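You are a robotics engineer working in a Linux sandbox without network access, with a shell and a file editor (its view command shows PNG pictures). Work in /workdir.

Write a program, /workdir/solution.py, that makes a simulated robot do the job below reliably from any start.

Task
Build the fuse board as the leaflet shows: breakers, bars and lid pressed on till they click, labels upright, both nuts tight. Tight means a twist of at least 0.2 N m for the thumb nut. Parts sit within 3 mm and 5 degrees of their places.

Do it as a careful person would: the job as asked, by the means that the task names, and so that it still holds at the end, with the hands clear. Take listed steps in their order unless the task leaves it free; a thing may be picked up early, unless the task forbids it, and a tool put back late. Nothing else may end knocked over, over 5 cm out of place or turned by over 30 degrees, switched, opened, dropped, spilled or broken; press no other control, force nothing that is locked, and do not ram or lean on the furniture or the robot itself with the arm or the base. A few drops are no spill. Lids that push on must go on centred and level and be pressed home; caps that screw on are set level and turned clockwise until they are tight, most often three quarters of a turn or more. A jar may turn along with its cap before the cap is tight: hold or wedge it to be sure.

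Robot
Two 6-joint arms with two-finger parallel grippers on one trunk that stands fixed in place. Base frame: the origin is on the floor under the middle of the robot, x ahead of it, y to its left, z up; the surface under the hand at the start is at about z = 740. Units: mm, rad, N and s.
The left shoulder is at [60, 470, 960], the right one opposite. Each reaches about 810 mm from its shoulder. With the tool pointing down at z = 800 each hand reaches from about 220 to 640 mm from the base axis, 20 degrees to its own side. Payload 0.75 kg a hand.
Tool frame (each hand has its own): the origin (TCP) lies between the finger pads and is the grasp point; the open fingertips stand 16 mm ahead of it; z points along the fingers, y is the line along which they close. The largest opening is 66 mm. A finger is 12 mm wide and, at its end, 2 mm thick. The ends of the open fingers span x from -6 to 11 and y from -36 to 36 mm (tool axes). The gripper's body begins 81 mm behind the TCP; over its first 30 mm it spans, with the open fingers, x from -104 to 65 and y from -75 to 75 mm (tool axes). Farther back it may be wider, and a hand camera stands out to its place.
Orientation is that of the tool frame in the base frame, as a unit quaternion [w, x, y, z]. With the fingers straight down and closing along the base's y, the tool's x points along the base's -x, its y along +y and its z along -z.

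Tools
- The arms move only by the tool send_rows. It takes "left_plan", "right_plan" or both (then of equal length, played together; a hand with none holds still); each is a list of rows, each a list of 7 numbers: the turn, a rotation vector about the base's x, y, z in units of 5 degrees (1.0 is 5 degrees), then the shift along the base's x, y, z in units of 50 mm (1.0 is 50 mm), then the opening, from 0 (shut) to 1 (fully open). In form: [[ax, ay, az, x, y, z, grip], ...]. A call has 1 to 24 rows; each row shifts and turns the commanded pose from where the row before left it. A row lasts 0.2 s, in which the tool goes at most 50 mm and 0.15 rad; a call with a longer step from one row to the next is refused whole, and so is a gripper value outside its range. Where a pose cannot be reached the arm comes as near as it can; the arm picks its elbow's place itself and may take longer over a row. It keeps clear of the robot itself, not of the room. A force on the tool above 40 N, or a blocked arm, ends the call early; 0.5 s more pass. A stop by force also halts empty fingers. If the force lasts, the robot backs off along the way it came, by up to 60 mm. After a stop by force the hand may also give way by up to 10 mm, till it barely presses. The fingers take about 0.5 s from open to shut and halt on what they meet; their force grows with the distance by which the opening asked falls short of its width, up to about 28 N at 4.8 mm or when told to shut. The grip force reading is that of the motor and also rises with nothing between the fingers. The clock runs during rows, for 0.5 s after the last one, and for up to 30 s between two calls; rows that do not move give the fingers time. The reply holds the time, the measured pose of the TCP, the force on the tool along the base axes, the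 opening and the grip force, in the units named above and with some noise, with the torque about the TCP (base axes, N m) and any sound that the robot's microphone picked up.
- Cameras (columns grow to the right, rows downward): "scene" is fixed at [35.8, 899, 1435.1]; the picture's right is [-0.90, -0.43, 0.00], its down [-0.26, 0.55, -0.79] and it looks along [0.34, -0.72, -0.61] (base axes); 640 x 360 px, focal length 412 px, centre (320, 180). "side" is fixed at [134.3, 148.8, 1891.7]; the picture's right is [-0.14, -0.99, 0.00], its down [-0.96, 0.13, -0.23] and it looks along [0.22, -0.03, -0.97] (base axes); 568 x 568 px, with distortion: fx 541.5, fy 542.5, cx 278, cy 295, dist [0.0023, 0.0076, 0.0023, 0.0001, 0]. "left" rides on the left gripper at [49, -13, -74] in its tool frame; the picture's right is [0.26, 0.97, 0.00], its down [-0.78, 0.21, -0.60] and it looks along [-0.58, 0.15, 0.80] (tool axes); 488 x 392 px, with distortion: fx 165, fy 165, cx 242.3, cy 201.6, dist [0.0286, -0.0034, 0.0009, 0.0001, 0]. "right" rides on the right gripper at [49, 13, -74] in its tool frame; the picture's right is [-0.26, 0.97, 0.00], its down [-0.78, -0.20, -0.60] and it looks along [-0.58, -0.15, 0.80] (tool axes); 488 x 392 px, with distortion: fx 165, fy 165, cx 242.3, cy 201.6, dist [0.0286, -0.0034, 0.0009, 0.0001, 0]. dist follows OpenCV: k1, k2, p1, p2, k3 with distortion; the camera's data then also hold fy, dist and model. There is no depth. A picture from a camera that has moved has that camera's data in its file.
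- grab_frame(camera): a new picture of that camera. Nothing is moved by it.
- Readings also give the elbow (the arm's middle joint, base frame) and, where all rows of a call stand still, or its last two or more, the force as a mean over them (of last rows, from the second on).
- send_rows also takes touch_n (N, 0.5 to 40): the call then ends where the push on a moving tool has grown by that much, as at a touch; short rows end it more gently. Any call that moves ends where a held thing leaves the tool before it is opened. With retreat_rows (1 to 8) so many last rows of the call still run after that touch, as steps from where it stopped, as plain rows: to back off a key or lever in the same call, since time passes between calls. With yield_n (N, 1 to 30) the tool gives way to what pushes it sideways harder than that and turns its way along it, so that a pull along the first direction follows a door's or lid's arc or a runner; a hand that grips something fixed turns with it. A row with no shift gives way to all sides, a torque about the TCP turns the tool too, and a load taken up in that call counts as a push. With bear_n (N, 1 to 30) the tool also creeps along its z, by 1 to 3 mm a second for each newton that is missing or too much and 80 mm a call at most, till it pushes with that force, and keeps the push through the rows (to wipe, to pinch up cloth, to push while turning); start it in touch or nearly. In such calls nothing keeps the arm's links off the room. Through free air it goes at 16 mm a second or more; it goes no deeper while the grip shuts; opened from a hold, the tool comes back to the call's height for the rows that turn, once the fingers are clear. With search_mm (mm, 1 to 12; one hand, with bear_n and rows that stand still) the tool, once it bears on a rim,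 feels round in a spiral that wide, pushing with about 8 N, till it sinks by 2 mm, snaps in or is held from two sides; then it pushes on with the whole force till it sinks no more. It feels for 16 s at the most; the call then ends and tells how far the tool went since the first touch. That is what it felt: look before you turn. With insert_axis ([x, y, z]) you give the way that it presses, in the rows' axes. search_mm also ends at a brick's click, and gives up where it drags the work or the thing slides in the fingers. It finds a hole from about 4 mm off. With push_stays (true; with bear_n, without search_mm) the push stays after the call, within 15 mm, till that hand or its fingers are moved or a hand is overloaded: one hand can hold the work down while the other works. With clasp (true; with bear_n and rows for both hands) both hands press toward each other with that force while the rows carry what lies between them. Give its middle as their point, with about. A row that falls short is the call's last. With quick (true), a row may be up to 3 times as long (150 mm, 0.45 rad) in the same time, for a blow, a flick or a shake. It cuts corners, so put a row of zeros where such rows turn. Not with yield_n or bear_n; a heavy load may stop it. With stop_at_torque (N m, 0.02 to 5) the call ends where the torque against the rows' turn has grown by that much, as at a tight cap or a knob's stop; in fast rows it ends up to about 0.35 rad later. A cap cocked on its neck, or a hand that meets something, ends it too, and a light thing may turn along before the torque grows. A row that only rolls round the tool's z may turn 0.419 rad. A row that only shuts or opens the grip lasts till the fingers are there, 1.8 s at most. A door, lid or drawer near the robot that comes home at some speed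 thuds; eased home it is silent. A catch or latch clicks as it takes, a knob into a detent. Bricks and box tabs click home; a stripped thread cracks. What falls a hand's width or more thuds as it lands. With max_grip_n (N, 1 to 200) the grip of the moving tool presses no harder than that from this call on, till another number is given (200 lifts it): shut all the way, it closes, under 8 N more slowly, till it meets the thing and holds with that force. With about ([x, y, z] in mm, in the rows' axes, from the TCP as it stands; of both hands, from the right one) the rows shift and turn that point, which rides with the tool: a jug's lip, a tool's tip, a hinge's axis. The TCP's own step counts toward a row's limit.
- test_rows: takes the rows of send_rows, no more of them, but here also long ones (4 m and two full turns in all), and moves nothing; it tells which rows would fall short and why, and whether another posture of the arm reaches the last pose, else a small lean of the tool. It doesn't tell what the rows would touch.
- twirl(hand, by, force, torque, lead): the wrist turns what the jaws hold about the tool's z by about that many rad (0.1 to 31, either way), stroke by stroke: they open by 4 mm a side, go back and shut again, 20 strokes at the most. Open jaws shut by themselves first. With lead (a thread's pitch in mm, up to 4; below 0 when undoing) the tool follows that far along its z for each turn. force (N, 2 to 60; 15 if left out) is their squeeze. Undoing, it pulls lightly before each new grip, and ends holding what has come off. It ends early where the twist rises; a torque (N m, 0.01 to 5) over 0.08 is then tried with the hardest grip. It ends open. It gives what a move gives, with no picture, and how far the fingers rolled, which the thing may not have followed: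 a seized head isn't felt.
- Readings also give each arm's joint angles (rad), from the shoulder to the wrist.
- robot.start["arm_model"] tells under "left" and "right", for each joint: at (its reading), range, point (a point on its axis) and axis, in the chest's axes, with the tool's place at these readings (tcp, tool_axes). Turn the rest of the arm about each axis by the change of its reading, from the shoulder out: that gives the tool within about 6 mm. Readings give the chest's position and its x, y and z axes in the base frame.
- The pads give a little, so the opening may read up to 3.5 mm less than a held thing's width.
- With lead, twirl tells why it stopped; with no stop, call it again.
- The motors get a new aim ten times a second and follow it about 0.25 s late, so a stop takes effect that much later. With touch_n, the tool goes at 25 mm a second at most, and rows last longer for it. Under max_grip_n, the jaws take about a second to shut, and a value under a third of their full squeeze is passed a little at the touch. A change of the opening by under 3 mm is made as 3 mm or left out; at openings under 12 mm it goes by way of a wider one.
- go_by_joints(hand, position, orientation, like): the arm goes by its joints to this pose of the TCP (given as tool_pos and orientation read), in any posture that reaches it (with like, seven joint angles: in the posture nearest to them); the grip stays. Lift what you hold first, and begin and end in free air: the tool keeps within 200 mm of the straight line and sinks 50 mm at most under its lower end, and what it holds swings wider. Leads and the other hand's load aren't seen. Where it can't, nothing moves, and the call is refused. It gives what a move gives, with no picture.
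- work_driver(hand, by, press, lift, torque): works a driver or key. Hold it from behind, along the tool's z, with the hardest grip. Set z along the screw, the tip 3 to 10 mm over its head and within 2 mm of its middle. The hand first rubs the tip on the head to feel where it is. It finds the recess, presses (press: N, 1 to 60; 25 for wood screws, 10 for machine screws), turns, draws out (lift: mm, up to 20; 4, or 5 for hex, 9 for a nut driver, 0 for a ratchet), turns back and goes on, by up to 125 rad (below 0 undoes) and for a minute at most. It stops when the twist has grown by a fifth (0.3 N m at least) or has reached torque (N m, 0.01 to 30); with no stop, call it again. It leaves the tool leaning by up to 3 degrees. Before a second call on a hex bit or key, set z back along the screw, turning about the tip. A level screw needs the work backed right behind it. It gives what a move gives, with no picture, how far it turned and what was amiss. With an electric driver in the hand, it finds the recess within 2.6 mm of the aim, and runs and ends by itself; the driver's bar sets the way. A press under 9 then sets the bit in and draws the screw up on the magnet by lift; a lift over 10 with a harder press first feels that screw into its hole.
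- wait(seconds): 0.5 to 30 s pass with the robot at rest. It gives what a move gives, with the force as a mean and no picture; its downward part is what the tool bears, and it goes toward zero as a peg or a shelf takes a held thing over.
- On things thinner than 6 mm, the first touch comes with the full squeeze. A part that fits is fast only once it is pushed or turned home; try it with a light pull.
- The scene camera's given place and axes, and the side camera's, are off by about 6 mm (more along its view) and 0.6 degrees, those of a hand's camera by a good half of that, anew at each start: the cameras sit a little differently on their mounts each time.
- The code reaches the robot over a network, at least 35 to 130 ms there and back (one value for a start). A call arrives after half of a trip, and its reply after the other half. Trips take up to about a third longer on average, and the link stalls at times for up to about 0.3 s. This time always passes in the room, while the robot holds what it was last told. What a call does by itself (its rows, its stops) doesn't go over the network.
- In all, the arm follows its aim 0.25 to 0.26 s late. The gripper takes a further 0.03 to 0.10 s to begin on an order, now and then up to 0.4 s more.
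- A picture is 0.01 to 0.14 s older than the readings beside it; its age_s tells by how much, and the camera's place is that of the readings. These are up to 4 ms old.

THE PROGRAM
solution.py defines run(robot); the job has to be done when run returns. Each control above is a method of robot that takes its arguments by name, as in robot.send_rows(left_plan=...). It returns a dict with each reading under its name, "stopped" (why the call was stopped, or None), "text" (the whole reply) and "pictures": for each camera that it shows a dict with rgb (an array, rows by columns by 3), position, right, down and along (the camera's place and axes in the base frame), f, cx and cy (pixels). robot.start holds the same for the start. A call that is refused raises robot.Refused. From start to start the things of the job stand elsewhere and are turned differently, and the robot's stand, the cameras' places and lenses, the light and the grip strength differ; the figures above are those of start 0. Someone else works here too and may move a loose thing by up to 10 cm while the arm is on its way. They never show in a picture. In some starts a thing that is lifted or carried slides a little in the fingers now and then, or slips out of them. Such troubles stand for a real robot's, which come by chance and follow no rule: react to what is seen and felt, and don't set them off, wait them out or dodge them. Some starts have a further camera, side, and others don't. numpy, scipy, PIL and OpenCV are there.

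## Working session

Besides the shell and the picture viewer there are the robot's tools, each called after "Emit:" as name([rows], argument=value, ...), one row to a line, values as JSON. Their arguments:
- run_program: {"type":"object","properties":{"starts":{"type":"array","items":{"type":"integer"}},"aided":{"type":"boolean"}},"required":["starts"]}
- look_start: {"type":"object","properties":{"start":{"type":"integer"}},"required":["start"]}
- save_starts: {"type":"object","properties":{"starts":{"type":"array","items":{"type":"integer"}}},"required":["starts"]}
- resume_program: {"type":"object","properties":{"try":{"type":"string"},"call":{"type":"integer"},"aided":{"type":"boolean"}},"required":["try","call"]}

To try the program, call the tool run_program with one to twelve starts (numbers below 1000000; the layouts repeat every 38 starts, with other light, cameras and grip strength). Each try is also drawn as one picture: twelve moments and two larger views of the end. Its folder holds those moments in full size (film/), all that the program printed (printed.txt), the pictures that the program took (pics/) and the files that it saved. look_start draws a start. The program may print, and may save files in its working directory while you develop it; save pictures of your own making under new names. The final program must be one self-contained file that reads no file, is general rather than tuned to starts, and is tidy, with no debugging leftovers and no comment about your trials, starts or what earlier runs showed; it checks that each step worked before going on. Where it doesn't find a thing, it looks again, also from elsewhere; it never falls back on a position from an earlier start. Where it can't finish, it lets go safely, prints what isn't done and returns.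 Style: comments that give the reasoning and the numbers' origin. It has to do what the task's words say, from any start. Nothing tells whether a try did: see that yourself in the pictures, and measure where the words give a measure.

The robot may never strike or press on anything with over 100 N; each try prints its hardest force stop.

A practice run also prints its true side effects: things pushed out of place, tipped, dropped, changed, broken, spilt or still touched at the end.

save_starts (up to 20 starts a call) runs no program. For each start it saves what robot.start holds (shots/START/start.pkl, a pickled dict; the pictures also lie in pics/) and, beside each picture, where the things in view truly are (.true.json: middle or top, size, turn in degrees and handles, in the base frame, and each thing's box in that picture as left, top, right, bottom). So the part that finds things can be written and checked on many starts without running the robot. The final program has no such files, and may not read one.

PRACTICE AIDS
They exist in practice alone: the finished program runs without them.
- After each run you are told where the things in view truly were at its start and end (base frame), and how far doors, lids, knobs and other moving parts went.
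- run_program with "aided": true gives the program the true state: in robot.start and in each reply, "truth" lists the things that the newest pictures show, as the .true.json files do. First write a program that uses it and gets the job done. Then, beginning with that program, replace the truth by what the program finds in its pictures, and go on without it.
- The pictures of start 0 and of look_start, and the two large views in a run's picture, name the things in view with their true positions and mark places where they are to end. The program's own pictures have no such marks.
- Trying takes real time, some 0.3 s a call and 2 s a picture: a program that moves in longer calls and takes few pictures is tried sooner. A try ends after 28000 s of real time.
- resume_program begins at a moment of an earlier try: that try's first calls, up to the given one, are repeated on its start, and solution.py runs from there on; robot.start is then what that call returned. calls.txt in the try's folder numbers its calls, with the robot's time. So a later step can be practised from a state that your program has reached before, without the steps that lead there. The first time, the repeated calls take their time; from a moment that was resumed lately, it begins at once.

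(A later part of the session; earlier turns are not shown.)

```bash
cd /workdir; cat src/40_arm.py src/45_scene.py src/48_room.py
```

```text
# ---------------------------------------------------------------- the arms

# Links (mm) as robot.start["arm_model"] gives them: the elbow is 300 along and 60 off the upper arm.
SHOULDER, ELBOW, FOREARM, HAND = np.array([60, 470, 960.]), np.array([60, 0, 300.]), 300, 199.7
TOOL_AXES = np.array([[0, 0, 1.], [0, 1, 0], [-1, 0, 0]])
# The joints' ranges less a margin. The elbow is straight at 0.2 rad and the wrist at 0, where neither steers.
LOWEST = np.array([-1.2, -1.6, 0.42, -2.2, 0.22, -2.95])
HIGHEST = np.array([1.9, 1.19, 2.75, 2.2, 2.1, 2.95])
OPEN = 66
# The middle of what the pads hold, in the tool's frame: near the fingertips, which meet first.
PADS, FINGERTIP = np.array([2, 0, 10.]), np.array([2.6, 0, 15.75])
# Beyond its lasting offset, a joint lies about this far (rad) off its reading: an encoder's step.
WANDER = 0.0015


def spin(axis, angle):
    """Matrices of turns about x, y or z (0, 1, 2)."""
    R = np.zeros(np.shape(angle) + (3, 3))
    a, b = (axis + 1) % 3, (axis + 2) % 3
    R[..., axis, axis] = 1
    R[..., a, a] = R[..., b, b] = np.cos(angle)
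    R[..., b, a] = np.sin(angle)
    R[..., a, b] = -R[..., b, a]
    return R


class Tool(Frame):
    """The true pose of a hand. Each joint lies off its reading by a lasting offset and by a smaller part, its
    wander, which changes as the arm moves; the pictures correct both."""

    def __init__(self, side, base):
        self.side, self.parent = side, base
        self.shoulder = SHOULDER * (1, -side, 1)
        self.q, self.offset, self.wander = np.zeros((3, 6))
        self.known = None, None

    def chain(self, q):
        """The tool's pose in the base frame at joint angles q, the joints' axes and a point on each."""
        s, q = self.side, np.moveaxis(q, -1, 0)
        swivel = spin(2, s * q[0])
        upper = swivel @ spin(1, q[1])
        fore = upper @ spin(1, q[2] - np.pi / 2)
        rolled = fore @ spin(0, s * q[3])
        hand = rolled @ spin(1, q[4])
        elbow = self.shoulder + upper @ ELBOW
        wrist = elbow + fore[..., 0] * FOREARM
        T = pose(hand @ spin(0, s * q[5]) @ TOOL_AXES, wrist + hand[..., 0] * HAND)
        axes = s * swivel[..., 2], swivel[..., 1], swivel[..., 1], s * fore[..., 0], rolled[..., 1], s * hand[..., 0]
        return T, axes, (self.shoulder, self.shoulder, elbow, wrist, wrist, wrist)

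    def solve(self, T):
        """Joint angles, elbow up, for poses in the base frame. Out of reach the elbow comes out straight."""
        s, upper = self.side, norm(ELBOW)
        wrist = T[..., :3, 3] - HAND * T[..., :3, 2] - self.shoulder
        far, yaw = norm(wrist, axis=-1), np.arctan2(wrist[..., 1], wrist[..., 0])
        rise = np.arcsin(wrist[..., 2] / far)
        near_angle = np.arccos(np.clip((upper ** 2 + far ** 2 - FOREARM ** 2) / (2 * upper * far), -1, 1))
        far_angle = np.arccos(np.clip((FOREARM ** 2 + far ** 2 - upper ** 2) / (2 * FOREARM * far), -1, 1))
        lean, pitch = np.pi / 2 - rise - near_angle - np.arctan2(ELBOW[0], ELBOW[2]), far_angle - rise
        M = (spin(2, yaw) @ spin(1, pitch)).swapaxes(-1, -2) @ T[..., :3, :3] @ TOOL_AXES.T
        return np.stack([s * yaw, lean, pitch + np.pi / 2 - lean, s * np.arctan2(M[..., 1, 0], -M[..., 2, 0]),
                         np.arccos(np.clip(M[..., 0, 0], -1, 1)), s * np.arctan2(M[..., 0, 1], M[..., 0, 2])], -1)

    @property
    def local(self):
        q = self.q + self.offset + self.wander
        if self.known[0] != q.tobytes():
            self.known = q.tobytes(), self.chain(q)
        return self.known[1][0]

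    def correct(self, step):
        self.offset, self.wander = self.offset + step[:6], self.wander + step[6:]

    @property
    def mean(self):
        return self.offset, self.wander

    @mean.setter
    def mean(self, value):
        self.offset, self.wander = value

    def twists(self):
        _, axes, points = self.chain(self.q + self.offset + self.wander)
        axes = np.array(axes) @ self.parent.T[:3, :3].T
        return np.tile(np.c_[np.cross(place(self.parent.T, np.array(points)), axes), axes].T, 2)

    def at(self, q):
        """Where the hand truly is when its joints read q."""
        return self.parent.T @ self.chain(q + self.offset + self.wander)[0]

    def joints(self, T):
        """What the joints must read for the hand to be truly at T."""
        return self.solve(inv(self.parent.T) @ T) - self.offset - self.wander

    def margin(self, q):
        """How far, in rad, readings q are from the nearest limit; below zero they are beyond it."""
        true = q + self.offset + self.wander
        # A nearly straight wrist has to roll far for a small move, so its margin counts half.
        return np.minimum((np.minimum(q, true) - LOWEST) * (1, 1, 1, 1, 0.5, 1), HIGHEST - q).min(-1)

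    def slack(self, T, rise=0):
        """The margin at many poses and straight above them, where it may be a little less."""
        wrists = T[:, :3, 3] - HAND * T[:, :3, 2] - place(self.parent.T, self.shoulder)
        slack, near = np.full(len(T), -1.0), np.flatnonzero(norm(wrists, axis=1) < norm(ELBOW) + FOREARM + 10)
        low, high = self.joints(T[near]), self.joints(shifted(T[near], Z * rise))
        slack[near] = np.minimum(self.margin(low), self.margin(high) + 0.05) - (np.abs(high - low).max(1) > 1.2)
        return slack


def read_pose(reply, name):
    w, x, y, z = reply[name + '_orientation']
    return pose(Rotation.from_quat([x, y, z, w]).as_matrix(), reply[name + '_tool_pos'])


def read_joints(reply, name):
    """The six joints that move; the third of the seven readings is a dummy."""
    return np.delete(np.array(reply[name + '_joint angles'], float), 2)


# ---------------------------------------------------------------- the scene

def first_gain(picture):
    """A guess at the gains that take out a camera's colour cast: the palest things in view are white."""
    pixels = np.asarray(picture['rgb'], float)[::3, ::3].reshape(-1, 3)
    pale = pixels.min(1)
    return RGB[COLOUR['white']] / np.median(pixels[pale >= np.percentile(pale, 96)], 0)


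class Hand:
    """What is known of one hand: its pose, the place of its camera, its opening and what it holds."""

    def __init__(self, name, scene, start):
        self.name, self.tool = name, Tool(1 if name == 'right' else -1, scene.base)
        self.mount = Frame(inv(read_pose(start, name)) @ camera_pose(start['pictures'][name]), self.tool)
        self.opening, self.held, self.gain, self.pictures, self.seen_at = OPEN, None, None, 0, np.zeros(6)
        # The joints read 1 to 3 degrees off; the camera sits some 3 mm and 0.3 degrees off its drawn place.
        scene.belief.admit(self.tool, np.repeat([2 * DEG, WANDER], 6))
        scene.belief.admit(self.mount, spreads((3, 2, 4), 0.35))

    def fingers(self):
        """Both blades, then the coarser parts of the gripper, which only serve to mask what they hide."""
        sides = [(side, pose(p=Y * side * self.opening / 2)) for side in (1, -1)]
        return ([Thing(('blade', side), T, self.tool, plain=False) for side, T in sides]
                + [Thing(('knuckle', side), T, self.tool, plain=False) for side, T in sides]
                + [Thing('palm', np.eye(4), self.tool, plain=False)])


class Part(Thing):
    """A part of the board. Its pose is None while it isn't found. It remembers the grasps that failed on it,
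    and a nut how often it has been turned round on its stud."""

    def __init__(self, kind):
        super().__init__(kind)
        self.seat, self.last, self.failed, self.turns = None, None, [], None

    def lose(self):
        self.last, self.local = self.last if self.local is None else self.middle, None


class Scene:
    """All things in the mat's frame, whose origin lies under the middle of the housing."""

    def __init__(self, start):
        self.belief, self.bench = Belief(), Frame(np.eye(4))
        # The housing stands within the left arm's reach, on a level table whose top is at z = 740.
        self.base = Frame(pose(p=(-560, -90, -748)))
        self.belief.admit(self.base, spreads((45, 65, 3), (0.1, 0.1, 0.5)))
        self.mat, self.table, self.housing = (Thing(k, np.eye(4), self.bench) for k in ('mat', 'table', 'housing'))
        self.belief.admit(self.housing, spreads((1, 1, 0.1), (0.02, 0.02, 0.2)))
        self.fixed, self.parts = [self.mat, self.table, self.housing], [Part(kind) for kind, _ in SEATS]
        # The leaflet stands behind the housing. It is only kept clear of, as is the robot's own trunk.
        self.hazards = [Thing('leaflet', pose(p=(165, -25, 0)), self.bench), Thing('trunk', np.eye(4), self.base)]
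        self.hands = {name: Hand(name, self, start) for name in ('left', 'right')}

    @property
    def things(self):
        return self.fixed + [part for part in self.parts if part.local is not None]

    @property
    def loose(self):
        return [part for part in self.parts if part.local is not None and part.parent is self.bench]

    @property
    def lost(self):
        return [part for part in self.parts if part.local is None]

    @property
    def built(self):
        return self.fixed + [part for part in self.parts if part.seat is not None]

    def share(self, edges):
        """How much of the fixed things' edges was found; where little of them shows, it counts as a half."""
        shown, matched = sum(edges.agreement(thing) for thing in self.fixed)
        return (matched + 40) / (shown + 80)

    def distrust(self, hand):
        self.belief.loosen(hand.tool, np.repeat([0.7 * DEG, 0], 6))
        self.belief.loosen(hand.mount, spreads(0.5, 0.1))
        self.belief.loosen(self.base, spreads((4, 4, 1), (0.03, 0.03, 0.2)))

    def register(self, view):
        """Finds the mat and the housing in a picture whose camera is still much in doubt. Tells how well."""
        belief, found = self.belief, []
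        before = belief.memory()
        for attempt in range(12):
            belief.recall(before)
            # The cover passes for the housing in a blurred picture, so the search starts from several places.
            if attempt:
                belief.apply(dice.multivariate_normal(belief.moved, belief.P, check_valid='ignore'))
            for step in (0.8, 0.25):
                belief.seek(view, self.things, self.fixed, step)
            found.append((self.share(belief.fit([view], self.things, self.fixed, 4)[0]), belief.memory()))
            if found[-1][0] > 0.56:
                break
        share, after = max(found, key=lambda entry: entry[0])
        belief.recall(after if share > 0.42 else before)
        return share

    def see(self, hand, picture):
        """Corrects the hand and all things that its picture shows. Returns the edges that were sought.
        The camera's place is reckoned from the tool's reading, by which the arm is also steered."""
        belief, tool = self.belief, hand.tool
        kept = 0.9 * np.exp(-norm(tool.q - hand.seen_at) / 0.5)
        belief.fade(tool, np.repeat([1, kept], 6), WANDER)
        tool.wander, hand.seen_at = tool.wander * kept, tool.q
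        view = View(picture, hand.mount, first_gain(picture) if hand.gain is None else hand.gain, hand.fingers())
        sought = self.things
        if hand.pictures == 0:
            belief.seek(view, [], view.riders[:2], 1.2)
            belief.fit([view], [], view.riders[:2], 3)
        if hand.pictures < 4 and hand.held is None:
            sought += view.riders[:2]
        if belief.doubt(hand.mount, self.bench, place(view.T, Z * 200)) > 6:
            self.register(view)
        before = belief.memory()
        edges = belief.fit([view], self.things, sought)[0]
        if self.share(edges) < 0.3:
            # The mat and the housing aren't where they should be: what is known of this arm may be wrong.
            after, share = belief.memory(), self.share(edges)
            belief.recall(before)
            self.distrust(hand)
            if self.register(view) > share + 0.15:
                edges = belief.fit([view], self.things, sought)[0]
            else:
                belief.recall(after)
        if hand.pictures < 4:
            hand.gain = self.true_gain(view)
            view.balance(hand.gain)
        if hand.pictures < 2:
            # The first pictures are taken from afar, where a wrong edge is easily matched.
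            self.distrust(hand)
        hand.pictures += 1
        return edges

    def true_gain(self, view):
        """The gains that give the mat its known colour, averaged with those of the pictures before."""
        grid, _, colour, tones = view.render(self.things, 8)
        mat = colour == COLOUR['mat']
        if mat.sum() < 100:
            return view.gain
        return np.sqrt(view.gain * np.median(tones[mat] / (view.read(grid, view.raw)[mat] + 0.5), 0))


# ---------------------------------------------------------------- room for the hand

def gripper_balls():
    """Balls that fill the gripper: middle in the tool's frame, radius, and the finger (1, -1) that carries it."""
    finger = [(17, 14.5, -48, 11), (10, 16, -70, 12), (-10, 16, -70, 12)]
    for z in (15.5, 12, 8, 3, -3, -10, -18, -26, -35, -45, -55):
        back, front, inner, outer = (np.interp(-z, (-15.75, 35, 57), ends) for ends in
                                     ((-2.35, -20.7, -28.5), (7.55, 17.8, 18), (0, 5, 6.5), (1.4, 23.1, 24)))
        r = min(int((15.75 - z) / 12), 4)
        finger += [(x, y, z, r) for x in np.linspace(back + r, front - r, int((front - back) / (6 + 2 * r)) + 2)
                   for y in (inner + r, outer - r)]
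    rail = [(x, y, -96, 15) for x in (-10, 10) for y in range(-60, 61, 20)]
    camera = [ball for side in (1, -1) for ball in ((54, 14 * side, -82, 17), (32, 10 * side, -95, 15))]
    # Across from the camera a box of 42 x 42 x 23 mm stands out on a bracket, tilted by 25 degrees.
    body = [(-87.4 - 0.9 * a, y, -115 + 0.42 * a, 14) for a in (-13, 0, 13) for y in (-13, 0, 13)]
    body += [(-50, 0, -140, 20), (0, 0, -140, 38), (0, 0, -200, 45)]
    balls = np.array([(x, side * y, z, r, side) for x, y, z, r in finger for side in (1, -1)]
                     + [(*ball, 0) for ball in rail + camera + body], np.float32)
    return balls[:, :3], balls[:, 3].astype(np.int32), balls[:, 4]


BALLS, RADII, CARRIERS = gripper_balls()
# The jaws open by at least this much more than what they hold: twice the error of a move on either side.
PLAY = 6
# The room that a hand may have to spare, in steps.
SPARES = 0, 2, 4, 7


def balls_at(opening):
    return BALLS + np.multiply.outer(np.multiply.outer(opening, CARRIERS / 2), Y).astype(np.float32)


class Room(Relief):
    """A relief with copies in which all things have grown sideways by 0 to 60 mm."""

    def __init__(self, things):
        super().__init__(things)
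        self.grown = np.empty((61, *self.map.shape), np.uint8)
        self.grown[0] = np.clip(self.map + 10.5, 0, 255)
        for k in range(60):
            # Crosses and squares by turns add up to an octagon.
            kernel = cv2.getStructuringElement(cv2.MORPH_RECT if k % 2 else cv2.MORPH_CROSS, (3, 3))
            self.grown[k + 1] = cv2.dilate(self.grown[k], kernel)

    def headroom(self, points, radii, spare):
        """How far the lowest of some balls is above whatever is under it or within spare mm of that."""
        return (points[..., 2] - radii + 10 - self.grown[(radii + spare, *self.cells(points))]).min(-1)

    def leeway(self, T, openings):
        """For hands at many poses: how many of the steps of spare room each has. None means that it collides."""
        steps = np.zeros(len(T), int)
        for first in range(0, len(T), 1000):
            some = np.arange(first, min(first + 1000, len(T)))
            points = place(T[some].astype(np.float32), balls_at(openings[some]))
            for spare in SPARES:
                free = self.headroom(points, RADII, spare) > 0.3
                some, points = some[free], points[free]
                steps[some] += 1
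        return steps
```

```bash
cd /workdir; cat src/47_find.py
```

```text
# ---------------------------------------------------------------- finding the parts

# How far a paint's hue strays, as a share of its brightness. Metals mirror their surroundings.
STRAY = np.array([{'mat': .02, 'smoke': .03, 'wood': .04, 'white': .03, 'grey': .03, 'steel': .04, 'brass': .09,
                   'copper': .09}.get(name, .06) for name in PAINT], np.float32)
# The least and most brightness of a face that looks up and of one that doesn't, as shares of its paint's.
SHADES = np.log([[{'brass': (.4, 1.7), 'copper': (.55, 1.5), 'mat': (.55, 1.2), 'smoke': (.8, 1.15),
                   'black': (.4, 1.7)}.get(name, (.68, 1.3)) for name in PAINT],
                 [{'brass': (.3, 1.3), 'smoke': (.65, 1.05), 'black': (.25, 1.2)}.get(name, (.3, .95))
                  for name in PAINT]]).astype(np.float32)
# The ways in which a part can rest on the flat, as turns from upright.
UPRIGHT, ON_SIDE, ON_BACK = [np.eye(3)], [rot(X * np.pi / 2), rot(X * -np.pi / 2)], [rot(X * np.pi)]
ON_END = [rot(Y * np.pi / 2), rot(Y * -np.pi / 2)]
RESTS = {'grommet': UPRIGHT + ON_END[:1], 'neutral': UPRIGHT + ON_END[:1], 'earth': UPRIGHT + ON_END[:1],
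         'sleeve': UPRIGHT + ON_SIDE[:1], 'nut': UPRIGHT, 'cover': UPRIGHT, 'lid': UPRIGHT,
         'comb': UPRIGHT + ON_END[1:] + [rot(Y * 54 * DEG)], **{kind: UPRIGHT + ON_SIDE for kind in MODULES}}
# And those that a part only comes to by a fall.
MISHAPS = {'grommet': ON_SIDE[:1], 'neutral': ON_SIDE[:1] + ON_BACK, 'earth': ON_SIDE[:1] + ON_BACK, 'sleeve': [],
           'nut': ON_SIDE[:1], 'cover': [], 'lid': ON_END[:1], 'comb': ON_BACK, **{kind: ON_END for kind in MODULES}}
# The paint by which each kind is first picked out.
TELLTALE = {'grommet': 'black', 'neutral': 'blue', 'earth': 'green', 'sleeve': 'black', 'nut': 'brass',
            'comb': 'copper', 'cover': 'white', 'lid': 'smoke', **{k: sort[1] for k, sort in MODULES.items()}}
# Poses that look much like a part's true one: a module turned about, the comb off by a tooth, the lid off along.
HALF_TURN = pose(rot(Z * np.pi))
LOOK_ALIKES = {'comb': [pose(p=Y * y) for y in (-18, 18)], 'lid': [pose(p=Y * y) for y in (-10, 10)],
               **{kind: [HALF_TURN] for kind in MODULES if kind != 'blank'}}
# The large and plain come first, so that a small part isn't seen in a piece or a shadow of another.
TIERS = (['cover'], ['main', 'trip', 'orange', 'blue', 'green'], ['blank'], ['comb', 'neutral', 'earth'], ['nut'],
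         ['grommet', 'sleeve'], ['lid'])
# A gain or loss in likelihood below this may come from a sliver at the edge of a picture.
CLEAR_GAIN = 100
# The doubt about a part that rests on level ground.
RESTING = spreads((3, 3, 0.3), (0.5, 0.5, 5))


def is_there(part, agreement, least):
    """Whether at least that share of a part's edges was found. Those of the clear lid are faint."""
    shown, matched = agreement
    return matched >= (2 * least - 0.7 if part.kind == 'lid' else least) * (shown + 5)


class Relief:
    """The height of the table and of some things on it, on a grid of 1 mm that reaches from trunk to leaflet."""

    def __init__(self, things):
        self.corner = np.array([-440, -640])
        self.map = np.full((760, 1320), MAT[2][0], np.float32)
        pieces = [place(thing.T, corners) for thing in things
                  for corners, solid in zip(thing.shape.corners, thing.shape.solid) if solid]
        for corners in sorted(pieces, key=lambda corners: corners[:, 2].max()):
            outline = cv2.convexHull(((corners[:, :2] - self.corner)[:, ::-1] * 16).astype(np.int32))
            cv2.fillConvexPoly(self.map, outline, corners[:, 2].max(), cv2.LINE_4, 4)

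    def cells(self, points):
        return tuple(np.clip(points[..., k] - self.corner[k] + 0.5, 0, self.map.shape[k] - 1).astype(np.int32)
                     for k in (0, 1))

    def under(self, points):
        return self.map[self.cells(points)]

    def footing(self, shape, poses):
        """Points on a shape and the ground under them, 2 mm inward: a part may lie right beside a step."""
        points = place(poses, shape.skin)
        return points, self.under(points + 2 * unit((place(poses, shape.middle)[..., None, :] - points) * (1, 1, 0)))

    def level(self, shape, poses):
        return np.ptp(self.footing(shape, poses)[1], axis=-1) < 1

    def settle(self, shape, rests, poses):
        """Poses let down till the shape touches. On level ground it also falls into the nearest way of resting."""
        ups = np.array(rests)[:, 2]
        up = np.einsum('kij,kj->ki', poses[:, :3, :3], ups[(poses[:, 2, :3] @ ups.T).argmax(1)])
        turn = unit(np.cross(up, Z)) * (np.arccos(np.clip(up[:, 2], -1, 1)) * self.level(shape, poses))[:, None]
        poses = nudged(poses @ pose(p=shape.middle), np.c_[0 * turn, turn]) @ pose(p=-shape.middle)
        points, ground = self.footing(shape, poses)
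        return shifted(poses, Z * (ground - points[..., 2]).max(-1)[:, None])


def pixel_worth(depth):
    """A close view tells more than a far one, but far less than its many pixels would have it."""
    return np.minimum(depth / 250, 1) ** 1.5


class Evidence:
    """For every second pixel of a view: the log likelihood of each paint, on a face that looks up or not."""

    def __init__(self, view):
        self.view, self.layers = view, {}
        grid = np.stack(np.meshgrid(np.arange(0, view.width, 2), np.arange(0, view.height, 2)), -1)
        self.columns, self.slopes = grid.shape[1], view.slopes(grid)
        self.pixels = view.image[::2, ::2].reshape(-1, 3)
        self.burnt = (view.raw[::2, ::2].max(2) > 245).ravel()
        self.likely = np.stack([self.likelihood(paint, k) for k, paint in enumerate(RGB)], 1)
        # What lies beyond the known things may have any colour, and so may a nut's side, which mirrors the ground.
        self.likely[:, [COLOUR['none'], COLOUR['mirror']]] = -1
        self.bare = self.likely[:, COLOUR['smoke']].copy()
        # The lid lets half of the light through.
        self.over_wood = self.likelihood(RGB[COLOUR['smoke']] + (RGB[COLOUR['wood']] - RGB[COLOUR['mat']]) / 2,
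                                         COLOUR['smoke'])

    def likelihood(self, paint, k):
        along, bright = self.pixels @ unit(paint), norm(self.pixels, axis=1)
        stray = (STRAY[k] + 0.1 * self.burnt).astype(np.float32)
        hue = (bright ** 2 - along ** 2) / (2.5 + stray * bright) ** 2
        shade = np.log((along + 1) / norm(paint))
        low, high = SHADES[:, k, :1], SHADES[:, k, 1:]
        beyond = (np.maximum(low - shade, 0) + np.maximum(shade - high, 0)) / 0.15
        # A paint that strays further claims each colour less. A few pixels fit nothing: glints, print, edges.
        return np.log(np.exp(-0.5 * (hue + beyond ** 2)) * (0.04 / stray) + 0.04)

    def layer(self, thing, T):
        """The pixels that a thing covers at a pose in the camera's frame, with its depth and paint at each."""
        depth, who, colour, normal = trace([(thing, T)], self.slopes)
        hit = np.flatnonzero(who == 0)
        return hit, depth[hit], colour[hit] + len(RGB) * (normal[hit] @ self.view.T[2, :3] < 0.7)

    def explain(self, things):
        """Notes the depth of the known things and how well their paints fit, pixel by pixel."""
        count = len(self.slopes)
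        self.depth, paint = np.full(count, np.inf, np.float32), np.zeros(count, int)
        for thing, T in self.view.cast_of(things):
            if thing not in self.layers or np.abs(self.layers[thing][0] - T).max() > 0.002:
                self.layers[thing] = T, *self.layer(thing, T)
            _, hit, depth, paints = self.layers[thing]
            nearer = depth < self.depth[hit]
            self.depth[hit[nearer]], paint[hit[nearer]] = depth[nearer], paints[nearer]
            if thing.kind == 'table':
                self.likely[:, COLOUR['smoke']] = np.where(paint == COLOUR['wood'], self.over_wood, self.bare)
        self.fits = self.likely.reshape(-1, count)[paint, np.arange(count)]

    def judge(self, thing):
        """How much better the picture is explained with a part than without, and the area that it shows; then
        both for its telltale paint alone."""
        hit, depth, paints = self.layer(thing, inv(self.view.T) @ thing.T)
        worth = 4 * pixel_worth(depth) * (depth < self.depth[hit] + 1)
        better = worth * (self.likely.reshape(-1, len(self.fits))[paints, hit] - self.fits[hit])
        telling = paints % len(RGB) == COLOUR[TELLTALE[thing.kind]]
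        return better.sum(), worth.sum(), better @ telling, worth @ telling

    def weigh(self, shape, poses):
        """The same for a shape at many poses, roughly: from the spots on its faces."""
        T = (inv(self.view.T) @ poses).astype(np.float32)
        gain, shown = np.zeros((2, len(T)))
        middle = place(T, shape.middle)
        reach = shape.radius * self.view.f[0] / np.maximum(middle[:, 2], 1)
        some = np.flatnonzero((middle[:, 2] > 10) & self.view.shows(self.view.pixels(middle), -1.5 * reach))
        T, turns = T[some], T[some, :3, :3].swapaxes(1, 2)
        spots = shape.spots.astype(np.float32) @ turns + T[:, None, :3, 3]
        slant = -dot(shape.facing.astype(np.float32) @ turns, spots)
        which, spot = np.nonzero((slant > 0) & (spots[..., 2] > 10))
        spots, slant = spots[which, spot], slant[which, spot]
        pixels = self.view.pixels(spots)
        inside = self.view.shows(pixels, 1.5)
        u, v = (pixels / 2 + 0.5).astype(int).T * inside
        index = v * self.columns + u
        area = (shape.areas[spot] * slant * self.view.f[0] ** 2 / spots[:, 2] ** 3
                * (inside & (spots[:, 2] < self.depth[index] + 3)))
        aside = (poses[some, 2, :3] @ shape.facing.T)[which, spot] < 0.7
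        better = self.likely[aside.astype(int), shape.tints[spot], index] - self.fits[index]
        worth = area * pixel_worth(spots[:, 2])
        gain[some], shown[some] = np.bincount(which, worth * better, len(T)), np.bincount(which, worth, len(T))
        return gain, shown

    def seeds(self, colour, count):
        """Rays through pixels that this paint fits better than the known things do, and where they meet those."""
        better = self.likely[:, COLOUR[colour]].max(0) - self.fits
        better = cv2.erode(better.reshape(-1, self.columns), np.ones((2, 2))).ravel()
        some = np.flatnonzero((better > 1) & np.isfinite(self.depth) & (self.depth > 95))
        some = dice.permutation(some)[:count]
        rays = np.c_[self.slopes[some], np.ones(len(some))] @ self.view.T[:3, :3].T
        return rays, self.view.T[2, 3] + rays[:, 2] * self.depth[some]


class Search:
    """Seeks parts in some views by their paint, among the things that are known."""

    def __init__(self, scene, evidence, fallen=False):
        self.scene, self.evidence, self.relief = scene, evidence, Relief(scene.built)
        self.rests = {kind: RESTS[kind] + MISHAPS[kind] * fallen for kind in RESTS}

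    def explain(self, things):
        for e in self.evidence:
            e.explain(things)

    def weigh(self, kind, poses):
        return sum(np.array(e.weigh(SHAPES[kind], poses)) for e in self.evidence)

    def judge(self, thing):
        return sum(np.array(e.judge(thing)) for e in self.evidence)

    def trials(self, kind, count):
        """Resting poses that put a spot of the kind's telltale paint on a pixel of that paint."""
        shape, poses = SHAPES[kind], [np.zeros((0, 4, 4))]
        marks = shape.spots[shape.tints == COLOUR[TELLTALE[kind]]]
        for e in self.evidence:
            rays, grounds = e.seeds(TELLTALE[kind], count)
            if not len(rays):
                continue
            rays, grounds = (np.repeat(a, min(count // len(a), 30), 0) for a in (rays, grounds))
            R = spin(2, dice.uniform(0, 7, len(rays))) @ dice.choice(self.rests[kind], len(rays))
            T = pose(R, Z * (np.clip(grounds, -8, 80) - (R @ shape.hull.T)[:, 2].min(1))[:, None])
            mark, eye = place(T, dice.choice(marks, len(rays))[:, None])[:, 0], e.view.T[:3, 3]
            poses.append(shifted(T, eye + rays * ((mark[:, 2] - eye[2]) / rays[:, 2])[:, None] - mark))
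        poses = np.vstack(poses)
        x, y, _ = place(poses, shape.middle).T
        return poses[(x > TABLE[0][0] - 10) & (x < 170) & (y > TABLE[1][0]) & (y < TABLE[1][1])]

    def polish(self, kind, poses):
        """The resting pose near the given ones that explains the pictures best."""
        shape, rests = SHAPES[kind], self.rests[kind]
        centre, back = pose(p=shape.middle), pose(p=-shape.middle)

        def settle(middles):
            return self.relief.settle(shape, rests, middles @ back) @ centre

        def score(middles):
            # Of two poses that fit alike, the one that tips less is the likelier.
            gain, shown = self.weigh(kind, middles @ back)
            return gain - 0.15 * shown * np.arccos(np.clip(middles[:, 2, :3] @ np.array(rests)[:, 2].T, -1, 1)).min(1)

        tip, step = min(10, 300 / shape.radius), 3 + shape.radius / 15
        middles = climb(score, settle(poses @ centre), spreads((step, step, 0), (tip, tip, 14)), 3, 10, 14, settle)
        return climb(score, middles[:30], spreads((2.5, 2.5, 0), (tip, tip, 5)), 4, 5, 20, settle)[0] @ back

    def offers(self, kind, places):
        """Poses for a part of this kind at so many likely places."""
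        shape, found = SHAPES[kind], []
        poses = self.trials(kind, 2000 // (len(self.evidence) + 1) + 400)
        if len(poses):
            poses = poses[np.argsort(-self.weigh(kind, poses)[0])]
        for _ in range(places):
            if not len(poses):
                break
            near = norm(place(poses - poses[0], shape.middle), axis=1) < max(0.55 * shape.radius, 24)
            # Each way of resting is tried by itself, or the first to fit well would crowd out a better one.
            rest = (poses[:, 2, :3] @ np.array(self.rests[kind])[:, 2].T).argmax(1)
            found += [Thing(kind, self.polish(kind, poses[near & (rest == k)][:40])) for k in np.unique(rest[near])]
            poses = poses[~near]
        return found

    def mark(self, thing):
        """How good a find is, or zero if it is none. A clean fit counts for more than a wide one."""
        gain, shown, telling, painted = self.judge(thing)
        if gain < max(0.5 * shown, CLEAR_GAIN) or telling < 0.3 * painted or self.overlaps(thing.shape, thing.T):
            return 0
        return gain * np.sqrt(gain / shown)

    def overlaps(self, shape, T):
        """Whether a shape at T would reach deep into another thing."""
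        core = place(T, shape.middle + 0.6 * (shape.spots - shape.middle))
        return any((thing.shape.outside(place(inv(thing.T), core)) < 0).mean() > 0.15 for thing in self.scene.things)

    def likeliest(self, part):
        """A part's pose, or a look-alike of it if that fits the paints better; the edges fit both."""
        poses = [part.T] + [part.T @ slip for slip in LOOK_ALIKES.get(part.kind, [])]
        return max(poses, key=lambda T: self.judge(Thing(part.kind, T))[0])

    def take(self, part, T, least):
        """Puts a part at a pose found by its paint and makes that exact by its edges, if those are there."""
        belief, level = self.scene.belief, self.relief.level(part.shape, T)
        part.local, part.parent = T, self.scene.bench
        for _ in range(3):
            belief.admit(part, RESTING if level else spreads(3, 8))
            edges = belief.fit([e.view for e in self.evidence], self.scene.things, [part], 8, 4)
            T, part.local = part.local, self.likeliest(part)
            if np.allclose(T, part.local):
                break
        belief.loosen(part, spreads((1, 1, 0.2), (0.3, 0.3, 2)) if level else spreads(2, 3))
        if not is_there(part, sum(e.agreement(part) for e in edges), least):
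            part.local = None
        return part.local is not None

    def find(self, parts, bars=(0.6, 0.52, 0.4)):
        """Places those of the lost parts that the pictures show."""
        # A true find mostly shows over 0.6 of its edges, a false one under 0.5. Less is put up with at last.
        for kinds, least in itertools.product(TIERS, bars):
            waiting = [part for part in parts if part.kind in kinds and part.local is None]
            if not waiting:
                continue
            self.explain(self.scene.things)
            offers = []
            for kind in sorted({part.kind for part in waiting}):
                offers += self.offers(kind, 1 + sum(TELLTALE[part.kind] == TELLTALE[kind] for part in waiting))
            for mark, offer in sorted(((self.mark(o), o) for o in offers), key=lambda entry: -entry[0]):
                part = next((part for part in waiting if part.kind == offer.kind and part.local is None), None)
                if part and mark and self.mark(offer) > 0.5 * mark and self.take(part, offer.T, least):
                    self.explain(self.scene.things)
```

```bash
cd /workdir; cat src/60_plan.py; cat dev/h.py; cat dev/lg.sh dev/q.py
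```

```text
# ---------------------------------------------------------------- planning

BAR_HOLDS = ([(Y, 55.5, (x, 0, 22), abs(x) / 4) for x in (0, 2.5, -2.5)]
             + [(X, 14, (0, y, 21), 0.5 + abs(y) / 7) for y in (0, 20, -20)]
             + [(Z, 33.4, (x, 0, 16.7), 2) for x in (2.5, -2.5)])
# Where a part may be held: the line along which the jaws close, its width there, the middle of the pads, and a
# cost. Holds beside the middle keep the fingertips off the mat where a thin part lies flat.
HOLDS = {
    **{kind: [(X, 44.2, (0, y, 58.5), 0.6 * (y != 0)) for y in (0, 3 * slots, -3 * slots)]
       + [(Y, 18 * slots - 1.5, (0, 0, 56), 1)]
       + [(Z, 47.3, (x, y, 23.6), 3) for x in (33, -33) for y in (3 * slots, -3 * slots)] for kind, (slots, _) in MODULES.items()},
    'neutral': BAR_HOLDS, 'earth': BAR_HOLDS,
    'grommet': [(X, 12.6, (0, 0, z), 0) for z in (13.5, 9)]
    + [(axis, width, (x, 0, 11.2), 0.5) for axis, width in ((Y, 28.5), (Z, 22.4)) for x in (2.5, -2.5)],
    'sleeve': [(X, 15.8, (0, y, z), abs(y) / 4) for y in (0, 2.5, -2.5) for z in (10, 30)] + [(Z, 39.8, (0, 0, 19.9), 4)],
    'nut': [(X, 25.3, (0, 0, z), 0) for z in (5.5, 10.5)] + [(Z, NUT_HEIGHT, (0, 0, 8), 4)],
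    # The comb's teeth leave room for a finger only at the ends of its spine, or between two of them.
    'comb': [(X, 9.8, (0, y, 24), 3) for y in (75.5, -75.5)] + [(Y, 7.2, (13, y, 25.2), 0) for y in (9, -9)]
    + [(Z, 23.8, (2, 0, 11.9), 2)],
    'cover': [(X, 8.4, (x, 0, 43), 0) for x in (FIN_X, -FIN_X)],
    'lid': [(X, 57.3, (0, y, 14), abs(y) / 10) for y in (0, 25, -25, 50, -50)],
}
ROUND = 'sleeve', 'nut'
# The ways in which a part may be put down between two legs, if more than upright.
SET_DOWN = {'grommet': UPRIGHT + ON_END + ON_SIDE, 'neutral': UPRIGHT + ON_END, 'earth': UPRIGHT + ON_END,
            'sleeve': UPRIGHT * 3 + ON_SIDE[:1], **{kind: UPRIGHT + ON_SIDE for kind in MODULES}}
# A leg is one pick and one place. Costs are in the same units: risk and time, by judgement.
LEG_COST, CRAMP_COSTS = 8, np.array([np.inf, 7, 3, 1, 0])
HOVER, NUT_OPENING = 40, 36
# Square grasps are tried first, then those that are askew by these degrees as well.
SKEWS = (), (8, 15), (8, 15, 22, 28)
DOWN = np.diag([-1., 1, -1])
ATTITUDES = np.array([rot(spin(2, towards * DEG) @ X * lean * DEG) @ spin(2, yaw * DEG) @ DOWN
                      for lean in range(0, 64, 7) for towards in range(0, 360, 15) for yaw in range(0, 360, 30)])


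def overturned(kind):
    """The turn that stands a part on its head in the same place."""
    middle = SHAPES[kind].middle
    return pose(p=middle) @ pose(rot(X * np.pi)) @ pose(p=-middle)


def spins(kind):
    """Turns of a round part, which make no difference to it. Half a turn will do: the jaws are alike."""
    return pose(spin(2, np.arange(0, 180, 15) * DEG if kind in ROUND else np.zeros(1)))


def ways_round(kind):
    """The ways round in which a part fits its seat. Labels, levers and the comb's teeth leave only one."""
    return np.vstack([spins(kind)] + [[HALF_TURN]] * (kind in ('grommet', 'neutral', 'earth', 'blank', 'cover', 'lid')))


@functools.cache
def grasps_of(kind, skews):
    """The poses of the tool in a part's frame at which only the pads meet the part, with width and cost.
    Jaws that close askew by a few degrees still hold by friction, and each degree adds 3 mm to the reach."""
    found, angles, shape = [], np.arange(0, 360, 7.5) * DEG, SHAPES[kind]
    tilts = [(0, 1)] + list(itertools.product(np.outer(skews, (1, -1)).ravel(), (1, 2)))
    for (axis, width, point, cost), sense, (skew, about) in itertools.product(HOLDS[kind], (1, -1), tilts):
        across, tilt = np.roll(axis, 1), rot(np.roll(axis, about) * skew * DEG)
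        R = tilt @ rot(np.outer(angles, axis)) @ np.c_[np.cross(sense * axis, across), sense * axis, across]
        # The pads, 10 mm wide, meet the part's corners, or their edges meet its faces. Friction holds to 30 degrees.
        cornerwise, edgewise = np.ptp(shape.hull @ tilt @ axis), width / np.cos(skew * DEG) + 0.18 * abs(skew)
        if skew and edgewise < cornerwise and abs(skew) + np.arctan(10 / width) / DEG > 30:
            continue
        width = min(cornerwise, edgewise)
        poses = pose(R, point - R @ PADS)
        points = place(poses, balls_at(min(width + PLAY, OPEN)))
        clear = (shape.outside(points.reshape(-1, 3)).reshape(len(poses), -1) > RADII + 0.3).all(1)
        found += [(T, width, cost + (skew / 7) ** 2) for T in poses[clear & (width < OPEN - 4)]]
    return tuple(np.array(column) for column in zip(*found))


# A hand takes a part, which lies at start, in a grasp and brings it to goal: its seat, if the leg is the last.
Leg = collections.namedtuple('Leg', 'cost hand part start grasp width goal last')


class Planner:
    """Weighs poses of the hands among all things but one part, and finds that part's way to its seat."""

    def __init__(self, scene, part=None):
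        self.scene, self.part, self.names = scene, part, list(scene.hands)
        self.room = Room([thing for thing in scene.things if thing is not part] + scene.hazards)

    def effort(self, T, widths, rise):
        """The cost for either hand of being at poses T, and of coming there from rise mm above."""
        slack = np.array([hand.tool.slack(T, rise) for hand in self.scene.hands.values()])
        leeway, some = np.zeros(len(T), int), np.flatnonzero(slack.max(0) > 0)
        leeway[some] = self.room.leeway(T[some], np.minimum(np.broadcast_to(widths, len(T))[some] + PLAY, OPEN))
        # Best are fingers that point down, jaws that close level and a camera that looks down on the work.
        bearing = 6 * (1 + T[:, 2, 2]) + 6 * T[:, 2, 1] ** 2 + 2 * (1 + T[:, 2, :3] @ (-0.6, 0, 0.8))
        return np.where(slack > 0, bearing + CRAMP_COSTS[leeway] + 3 * np.exp(-np.abs(slack) / 0.08), np.inf)

    def costs(self, poses, grasps, widths, rise=HOVER):
        """The effort by hand, pose of the part and grasp."""
        flat = poses.reshape(-1, 4, 4)
        down, skew = (flat[:, 2, :3] @ grasps[:, :3, k].T for k in (2, 1))
        i, j = np.nonzero((down < -0.25) & (np.abs(skew) < 0.75))
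        costs = np.full((2, len(flat), len(grasps)), np.inf, np.float32)
        costs[:, i, j] = self.effort(flat[i] @ grasps[j], widths[j], rise)
        return costs.reshape(2, *poses.shape[:-2], len(grasps))

    def spots(self, count):
        """Random poses of the part on bare mat, most of them where both arms reach, and the cost of each."""
        shape, tries = self.part.shape, 12 * count
        R = spin(2, dice.uniform(0, 7, tries)) @ dice.choice(SET_DOWN.get(self.part.kind, UPRIGHT), tries)
        shoulders = place(self.scene.base.T, SHOULDER * (1, 0, 1))
        middles = np.c_[dice.triangular(MAT[0][0], MAT[0][0], MAT[0][1], tries),
                        shoulders[1] + dice.laplace(0, 150, tries)]
        poses = pose(R, np.c_[middles - (R @ shape.middle)[:, :2], -(R @ shape.hull.T)[:, 2].min(1)])
        points = place(poses, np.vstack([shape.hull, shape.spots[::2]])) * (1, 1, 0)
        on_mat = (SHAPES['mat'].outside(points.reshape(-1, 3) - 4 * Z).reshape(tries, -1) < -3.9).all(1)
        some = np.flatnonzero(on_mat & (self.room.headroom(points, 0, 8) >= 0))[:count]
        return poses[some], 1.0 * (self.room.headroom(points[some], 0, 18) < 0)

    def starts(self):
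        """The part's pose, in all turns that are the same to it. One of them has a round part's x level."""
        T, kind = self.part.T, self.part.kind
        if kind not in ROUND:
            return T[None]
        T = T @ pose(spin(2, np.arctan2(-T[2, 0], T[2, 1])))
        return np.vstack([T @ spins(kind), T @ overturned(kind) @ spins(kind)])

    def grasps(self, skews):
        """The part's grasps with their widths, and their costs by hand: more for those like one that failed."""
        grasps, widths, charges = grasps_of(self.part.kind, skews)
        charges = np.tile(charges, (2, 1))
        for name, failed in self.part.failed:
            charges[self.names.index(name)] += 3 * ((grasps[:, :3, :3] * failed[:3, :3]).sum((1, 2)) > 2.85)
        return grasps, widths, charges

    def first_leg(self, seat, rise, skews, count=500):
        """The first leg of the cheapest way to a seat, by up to three places on the mat."""
        kind, (grasps, widths, charges) = self.part.kind, self.grasps(skews)
        starts, seats = self.starts(), seat @ ways_round(kind)
        picking, seating = self.costs(starts, grasps, widths), self.costs(seats, grasps, widths, rise)
        # By hand and grasp: the cost of the rest of the way once the part is held so, and where it goes next.
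        direct = seating.min(1)
        onward, via, opening = direct, None, picking.min(1) + charges + LEG_COST
        if (opening + direct).min() > opening.min() + direct.min() + LEG_COST + 2:
            spots, crowding = self.spots(count // 4 if kind in ROUND else count)
            spots = spots[:, None] @ spins(kind)
            there = self.costs(spots, grasps, widths)
            for _ in range(3 * (len(spots) > 0)):
                beyond = (there + (charges + LEG_COST + onward)[:, None, None]).min((0, 2, 3)) + crowding
                via = (there + beyond[:, None, None]).reshape(2, -1, len(grasps))
                onward = np.minimum(direct, via.min(1))
        h, g = np.unravel_index((opening + onward).argmin(), direct.shape)
        last = direct[h, g] <= onward[h, g]
        goal = seats[seating[h, :, g].argmin()] if last else spots.reshape(-1, 4, 4)[via[h, :, g].argmin()]
        return Leg((opening + onward)[h, g], self.names[h], self.part, starts[picking[h, :, g].argmin()],
                   grasps[g], widths[g], goal, last)

    def any_spot(self, grasps, widths, so_far, shunned, height=0):
        """The best hand, grasp and spot for putting the part down, away from a point. so_far is by hand and grasp."""
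        spots, crowding = self.spots(400)
        spots = shifted(spots, Z * height)
        crowding += np.maximum(130 - norm(place(spots, self.part.shape.middle) - shunned, axis=1), 0) / 5
        total = self.costs(spots, grasps, widths) + crowding[:, None] + so_far[:, None]
        if not np.isfinite(total).any():
            raise Trouble(f'there is no place to put the {self.part.kind} down')
        h, s, g = np.unravel_index(total.argmin(), total.shape)
        return h, g, spots[s]

    def leg_aside(self, shunned):
        grasps, widths, charges = self.grasps(SKEWS[1])
        starts = self.starts()
        picking = self.costs(starts, grasps, widths)
        h, g, spot = self.any_spot(grasps, widths, picking.min(1) + charges, shunned)
        return Leg(0, self.names[h], self.part, starts[picking[h, :, g].argmin()], grasps[g], widths[g], spot, False)

    def can_hold(self, poses, rise):
        """Whether a hand can hold the part at one of some poses."""
        return np.isfinite(self.costs(poses, *self.grasps(SKEWS[-1])[:2], rise)).any()

    def pointing(self, point, tip, opening, rise, charge):
        """The best hand and pose for having the tool's point tip at a point. charge adds to the attitudes' costs."""
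        T = pose(ATTITUDES, point - ATTITUDES @ tip)
        total = self.effort(T, opening - PLAY, rise) + charge
        if not np.isfinite(total).any():
            raise Trouble(f'no hand reaches {np.round(point)}')
        h, k = np.unravel_index(total.argmin(), total.shape)
        return self.names[h], T[k]

    def strokes(self, seat):
        """The hand and the row of poses, clockwise about a nut's seat, that give the longest stroke."""
        grasps, widths, _ = grasps_of('nut', SKEWS[0])
        grasps = grasps[(place(grasps, PADS)[:, 2] > NUT_HEIGHT / 2 + 1) & (grasps[:, 2, 2] < -0.55)]
        # Two laps, so that no stroke is cut in two where the angles begin anew.
        nuts = seat @ pose(spin(2, -np.arange(0, 720, 5) * DEG))
        costs = self.costs(nuts, grasps, np.full(len(grasps), NUT_OPENING - PLAY))
        best = 0, None, None
        for h, g in np.ndindex(2, len(grasps)):
            q = self.scene.hands[self.names[h]].tool.joints(nuts @ grasps[g])
            smooth = np.r_[True, np.abs(np.diff(q, axis=0)).max(1) < 0.3]
            fine = np.r_[False, (costs[h, :, g] < 9) & smooth, False]
            for first, end in np.flatnonzero(np.diff(fine)).reshape(-1, 2):
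                worth = min(end - first, 48) / (4 + costs[h, first:end, g].mean())
                if worth > best[0] and end - first > 5:
                    spare = max(end - first - 48, 0) // 2
                    best = worth, self.names[h], nuts[first + spare:end - spare] @ grasps[g]
        if not best[0]:
            raise Trouble('no hand can turn the nut')
        return best[1:]
"dev harness: logs, overlays, watchdog, saved states"
import sys,os,time,pickle,signal,traceback,builtins,json;sys.path[:0]=['/workdir/dev','/workdir']
import mk,vw,ov;globals().update(mk.load());sol=sys.modules['sol']
np.set_printoptions(precision=1,suppress=True,linewidth=220)
OUT=None;T0=time.time();R=None;J=None
def log(*a):
    global OUT
    OUT=OUT or open('out.txt','w');builtins.print('%4d'%R.n,*a,file=OUT,flush=True)
def say(*a): log('!!',*a);builtins.print(R.n,*a)
sol.print=say
class Logged:
    def __init__(s,robot,n=0): s.r=robot;s.start=robot.start;s.Refused=robot.Refused;s.log=[];s.n=n;s.pics=0;s.wait_s=0;s.t=0
    def __getattr__(s,name):
        f=getattr(s.r,name)
        def call(**kw):
            t=time.time();r=f(**kw);s.wait_s+=time.time()-t;s.n+=1;s.t=r.get('t',s.t);s.pics+=name=='grab_frame'
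            s.log.append((s.n,name,kw,{k:v for k,v in r.items() if k not in('text','pictures')},{}))
            if name=='grab_frame':
                p=dict(r['pictures'][kw['camera']]);p['rgb']=cv2.imencode('.png',p['rgb'])[1];s.log[-1][4]['pic']=p
            s.log[-1][4]['text']=[l for l in r.get('text','').split('\n') if not l.startswith(('t:','left_','right_','chest'))];extra=[l[:130] for l in r.get('text','').split('\n') if l and not l.startswith(('t:','left_','right_','chest','left joints allow','right joints allow','stops so far'))]
            if name!='grab_frame' and extra: log('   >>',extra)
            return r
        return call
def wrap(cls,name):
    def deco(f):
        old=getattr(cls,name);setattr(cls,name,lambda *a,**k:f(old,*a,**k))
    return deco
def d6(g): return '%s%s'%(g[:3],g[3:]/DEG)
def lean(T): return int(np.arccos(-T[2,2].clip(-1,1))/DEG+.5)
def off(part,T): return np.r_[part.middle-place(T,part.shape.middle),gap(T,part.T)[3:]]
CTX={'seat':None};SPOT=[]
@wrap(Arm,'send')
def _(old,s,aims,*a,**k):
    q0,a0=s.tool.q.copy(),s.aim.copy()
    try: old(s,aims,*a,**k)
    finally:
        if R.log: R.log[-1][4].update(arm=s.name,q0=q0,a0=a0,aims=aims,q=s.tool.q.copy(),way=s.way.copy(),bias=s.bias.copy(),held=s.hand.held and s.hand.held.kind,step=s.in_step)
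@wrap(Arm,'follow')
def _(old,s,path,*a,**k):
    old(s,path,*a,**k);R.log[-1][4].update(wanted=path[-1],by=sys._getframe(2).f_code.co_name)
def where(s):
    p=s.hand.held
    return ' part '+d6(off(p,CTX['seat'].T)) if p and CTX['seat'] else ''
@wrap(Arm,'line')
def _(old,s,*stops,**k):
    old(s,*stops,**k);log('    line err',-gap(s.tool.T,stops[-1])[:3],where(s))
@wrap(Arm,'press')
def _(old,s,T,force,**k):
    old(s,T,force,**k)
    if force: log('    press',force,'F',s.reply[s.name+'_contact_force'],'z %.1f'%s.tool.T[2,3],where(s))
@wrap(Arm,'twist')
def _(old,s,poses,torque):
    r=old(s,poses,torque);log('    twist',r,'%d deg'%(5*len(poses)-5),'lean',lean(poses[0]),'err',-gap(s.tool.T,poses[-1])[:3],'M',np.array(s.reply[s.name+'_wrist_torque'])*10,s.hand.opening);return r
@wrap(Arm,'look')
def _(old,s):
    p=J.in_hand;T=p.T if p and p.local is not None else None;H=s.tool.T;e=old(s);txt=''
    if T is not None:
        a=e.agreement(p);txt='%s %d/%d moved %s'%(p.kind,a[1],a[0],d6(off(p,T)))
    log('   look',s.name[0],'fixed %.2f'%s.scene.share(e),'hand',gap(H,s.tool.T)[:3],txt,where(s))
    os.makedirs('ov',exist_ok=True);cv2.imwrite('ov/%04d.jpg'%R.n,ov.overlay(e.view,e,2)[...,::-1],[1,88]);return e
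@wrap(Job,'pick')
def _(old,s,leg):
    log(' pick',leg.part.kind,leg.hand,'cost %.0f'%leg.cost,'at',leg.part.middle,'tilt',180-lean(leg.start),'w %.0f'%leg.width,'pad',place(leg.grasp,PADS),'lean',lean(leg.start@leg.grasp),'>',lean(leg.goal@leg.grasp),'to',leg.goal[:3,3],leg.last)
    r=old(s,leg);log('    holds',r[0].hand.opening,r[0].reply[r[0].name+'_grasp_force']);return r
@wrap(Job,'insert')
def _(old,s,arm,seat,room):
    CTX['seat']=seat
    try: old(s,arm,seat,room);log('  inserted',s.clicked)
    finally: CTX['seat']=None
@wrap(Job,'check_hold')
def _(old,s,arm):
    p=arm.hand.held;f=Belief.recall;k=[];g=Belief.seek;L=[]
    def recall(*a): k.append('r');L.append(p.local);return f(*a)
    def seek(*a,**kw): k.append('s');return g(*a,**kw)
    Belief.recall,Belief.seek=recall,seek
    L0=p.local;os.makedirs('hold',exist_ok=True);pickle.dump((s.scene,arm.name),open('hold/%d.pkl'%(R.n+1),'wb'))
    try: old(s,arm)
    finally: Belief.recall,Belief.seek=f,g
    d=lambda A,B:d6(gap(A@pose(p=place(inv(L0),PADS)),B@pose(p=place(inv(L0),PADS))))
    log('    hold',d(L0,p.local),'WIDE'+where(arm) if k and k[-1]=='s' else 'refused '+d(L0,L[-1]) if k else '')
for name in('put','thumb','screw','recover','make_room','seek'):
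    def f(old,s,*a,name=name,**k): log(' ',name);return old(s,*a,**k)
    wrap(Job,name)(f)
@wrap(Job,'lies_in')
def _(old,s,arm,part,seat):
    r=old(s,arm,part,seat);log('  lies_in',r,d6(off(part,seat.T)));return r
@wrap(Search,'take')
def _(old,s,part,T,least):
    f=Belief.fit;keep=[]
    def fit(b,*a,**k): keep.append(f(b,*a,**k));return keep[-1]
    Belief.fit=fit
    try: r=old(s,part,T,least)
    finally: Belief.fit=f
    if len(s.evidence)<5:
        L,part.local=part.local,part.local if r else T;a=sum(e.agreement(part) for e in keep[-1]);j=s.judge(part)
        log('    take',part.kind,r,part.middle,'%d/%d'%(a[1],a[0]),'gain %d/%d'%(j[0],j[1]),d6(off(part,T)));part.local=L
    return r
@wrap(Job,'survey')
def _(old,s):
    old(s);log('base',s.scene.base.T[:3,3],' | '.join('%s %s t%d'%(p.kind,p.middle.round().astype(int).tolist(),180-lean(p.T)) if p.local is not None else p.kind+' LOST' for p in s.scene.parts))
    pickle.dump([(p.kind,p.local) for p in s.scene.parts]+[('base',s.scene.base.local)],open('found.pkl','wb'))
    lost=[p.kind for p in s.scene.parts if p.local is None]
    if lost: say('lost after survey',lost)
def state(s):
    keep=s.robot,s.sky;s.robot=s.sky=None
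    for a in s.arms.values(): a.robot=None
    try: os.makedirs('st',exist_ok=True);pickle.dump(s,open('st/%d.pkl'%R.n,'wb'))
    finally:
        s.robot,s.sky=keep
        for a in s.arms.values(): a.robot=s.robot
ONLY=set();START=int(os.getcwd().split('start')[-1]) if 'start' in os.getcwd() else -1;STOP=[None];TRY=[0];MOST=[99]
class Skip(Exception): pass
@wrap(Job,'advance')
def _(old,s,*a):
    TRY[0]+=1
    if TRY[0]>MOST[0]: raise Skip()
    return old(s,*a)
@wrap(Job,'mount')
def _(old,s,kind,seat):
    if any(p.seat is not None and np.allclose(p.seat.local[:3,3],seat.local[:3,3]) and p.kind==kind for p in s.scene.parts): return True
    if ONLY and kind not in ONLY: return True
    if kind==STOP[0]: return False
    state(s);log('==',kind,'t %.0f wall %.0f wait %.0f pics %d'%(R.t,time.time()-T0,R.wait_s,R.pics));TRY[0]=0
    try: return old(s,kind,seat)
    except Skip: say('SKIPPED',kind);s.recover();return True
def alarm(*a): raise KeyboardInterrupt('watchdog')
def main(robot,limit=3300,resume=None,body=None):
    global R,J
    R=Logged(robot);signal.signal(signal.SIGALRM,alarm);signal.alarm(limit)
    try:
        if resume:
            R.n=int(os.path.basename(resume)[:-4]);J=pickle.load(open(resume,'rb'));J.robot=R;J.survey=lambda:None
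            for a in J.arms.values(): a.robot=R
            J.sky=Room(J.scene.hazards+[Thing('clutter',np.eye(4))]);Job.survey=lambda s:None;del J.survey
        else: J=Job(R)
        (body or Job.build)(J)
    except BaseException: say(traceback.format_exc()[-900:])
    finally:
        signal.alarm(0);pickle.dump(R.log,open('log.pkl','wb'));say('end t %.0f wall %.0f wait %.0f pics %d'%(R.t,time.time()-T0,R.wait_s,R.pics))
#!/bin/bash
# lg.sh run from to [width]
sed "s/, 'stops so far[^']*'//; s/'stops so far[^']*',* *//" /workdir/runs/$1/out.txt | grep -v '>> \[\]' | awk -v a=$2 -v b=$3 '$1>=a && $1<=b' | sed 's/  */ /g; s/\[ /[/g; s/ \]/]/g; s/(the readings are.*//' | cut -c1-${4:-170}
import sys,pickle,numpy as np
np.set_printoptions(precision=3,suppress=True,linewidth=200)
L=pickle.load(open('/workdir/runs/%s/log.pkl'%sys.argv[1],'rb'))
for n,name,kw,r,x in L:
    if int(sys.argv[2])<=n<=int(sys.argv[3]) and name!='grab_frame':
        a=x.get('arm') or kw.get('hand') or [k for k in kw if '_plan' in k][0][:-5]
        print(n,name[:4],a[0],'rows',len(kw.get(a+'_plan',[])),'q',np.delete(r[a+'_joint angles'],2),'aim',x.get('aims',[0])[-1],'F',np.array(r[a+'_contact_force']),r[a+'_opening'],[t[:200] for t in x.get('text',[]) if 'reach' in t or 'heard' in t or 'posture' in t])
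```

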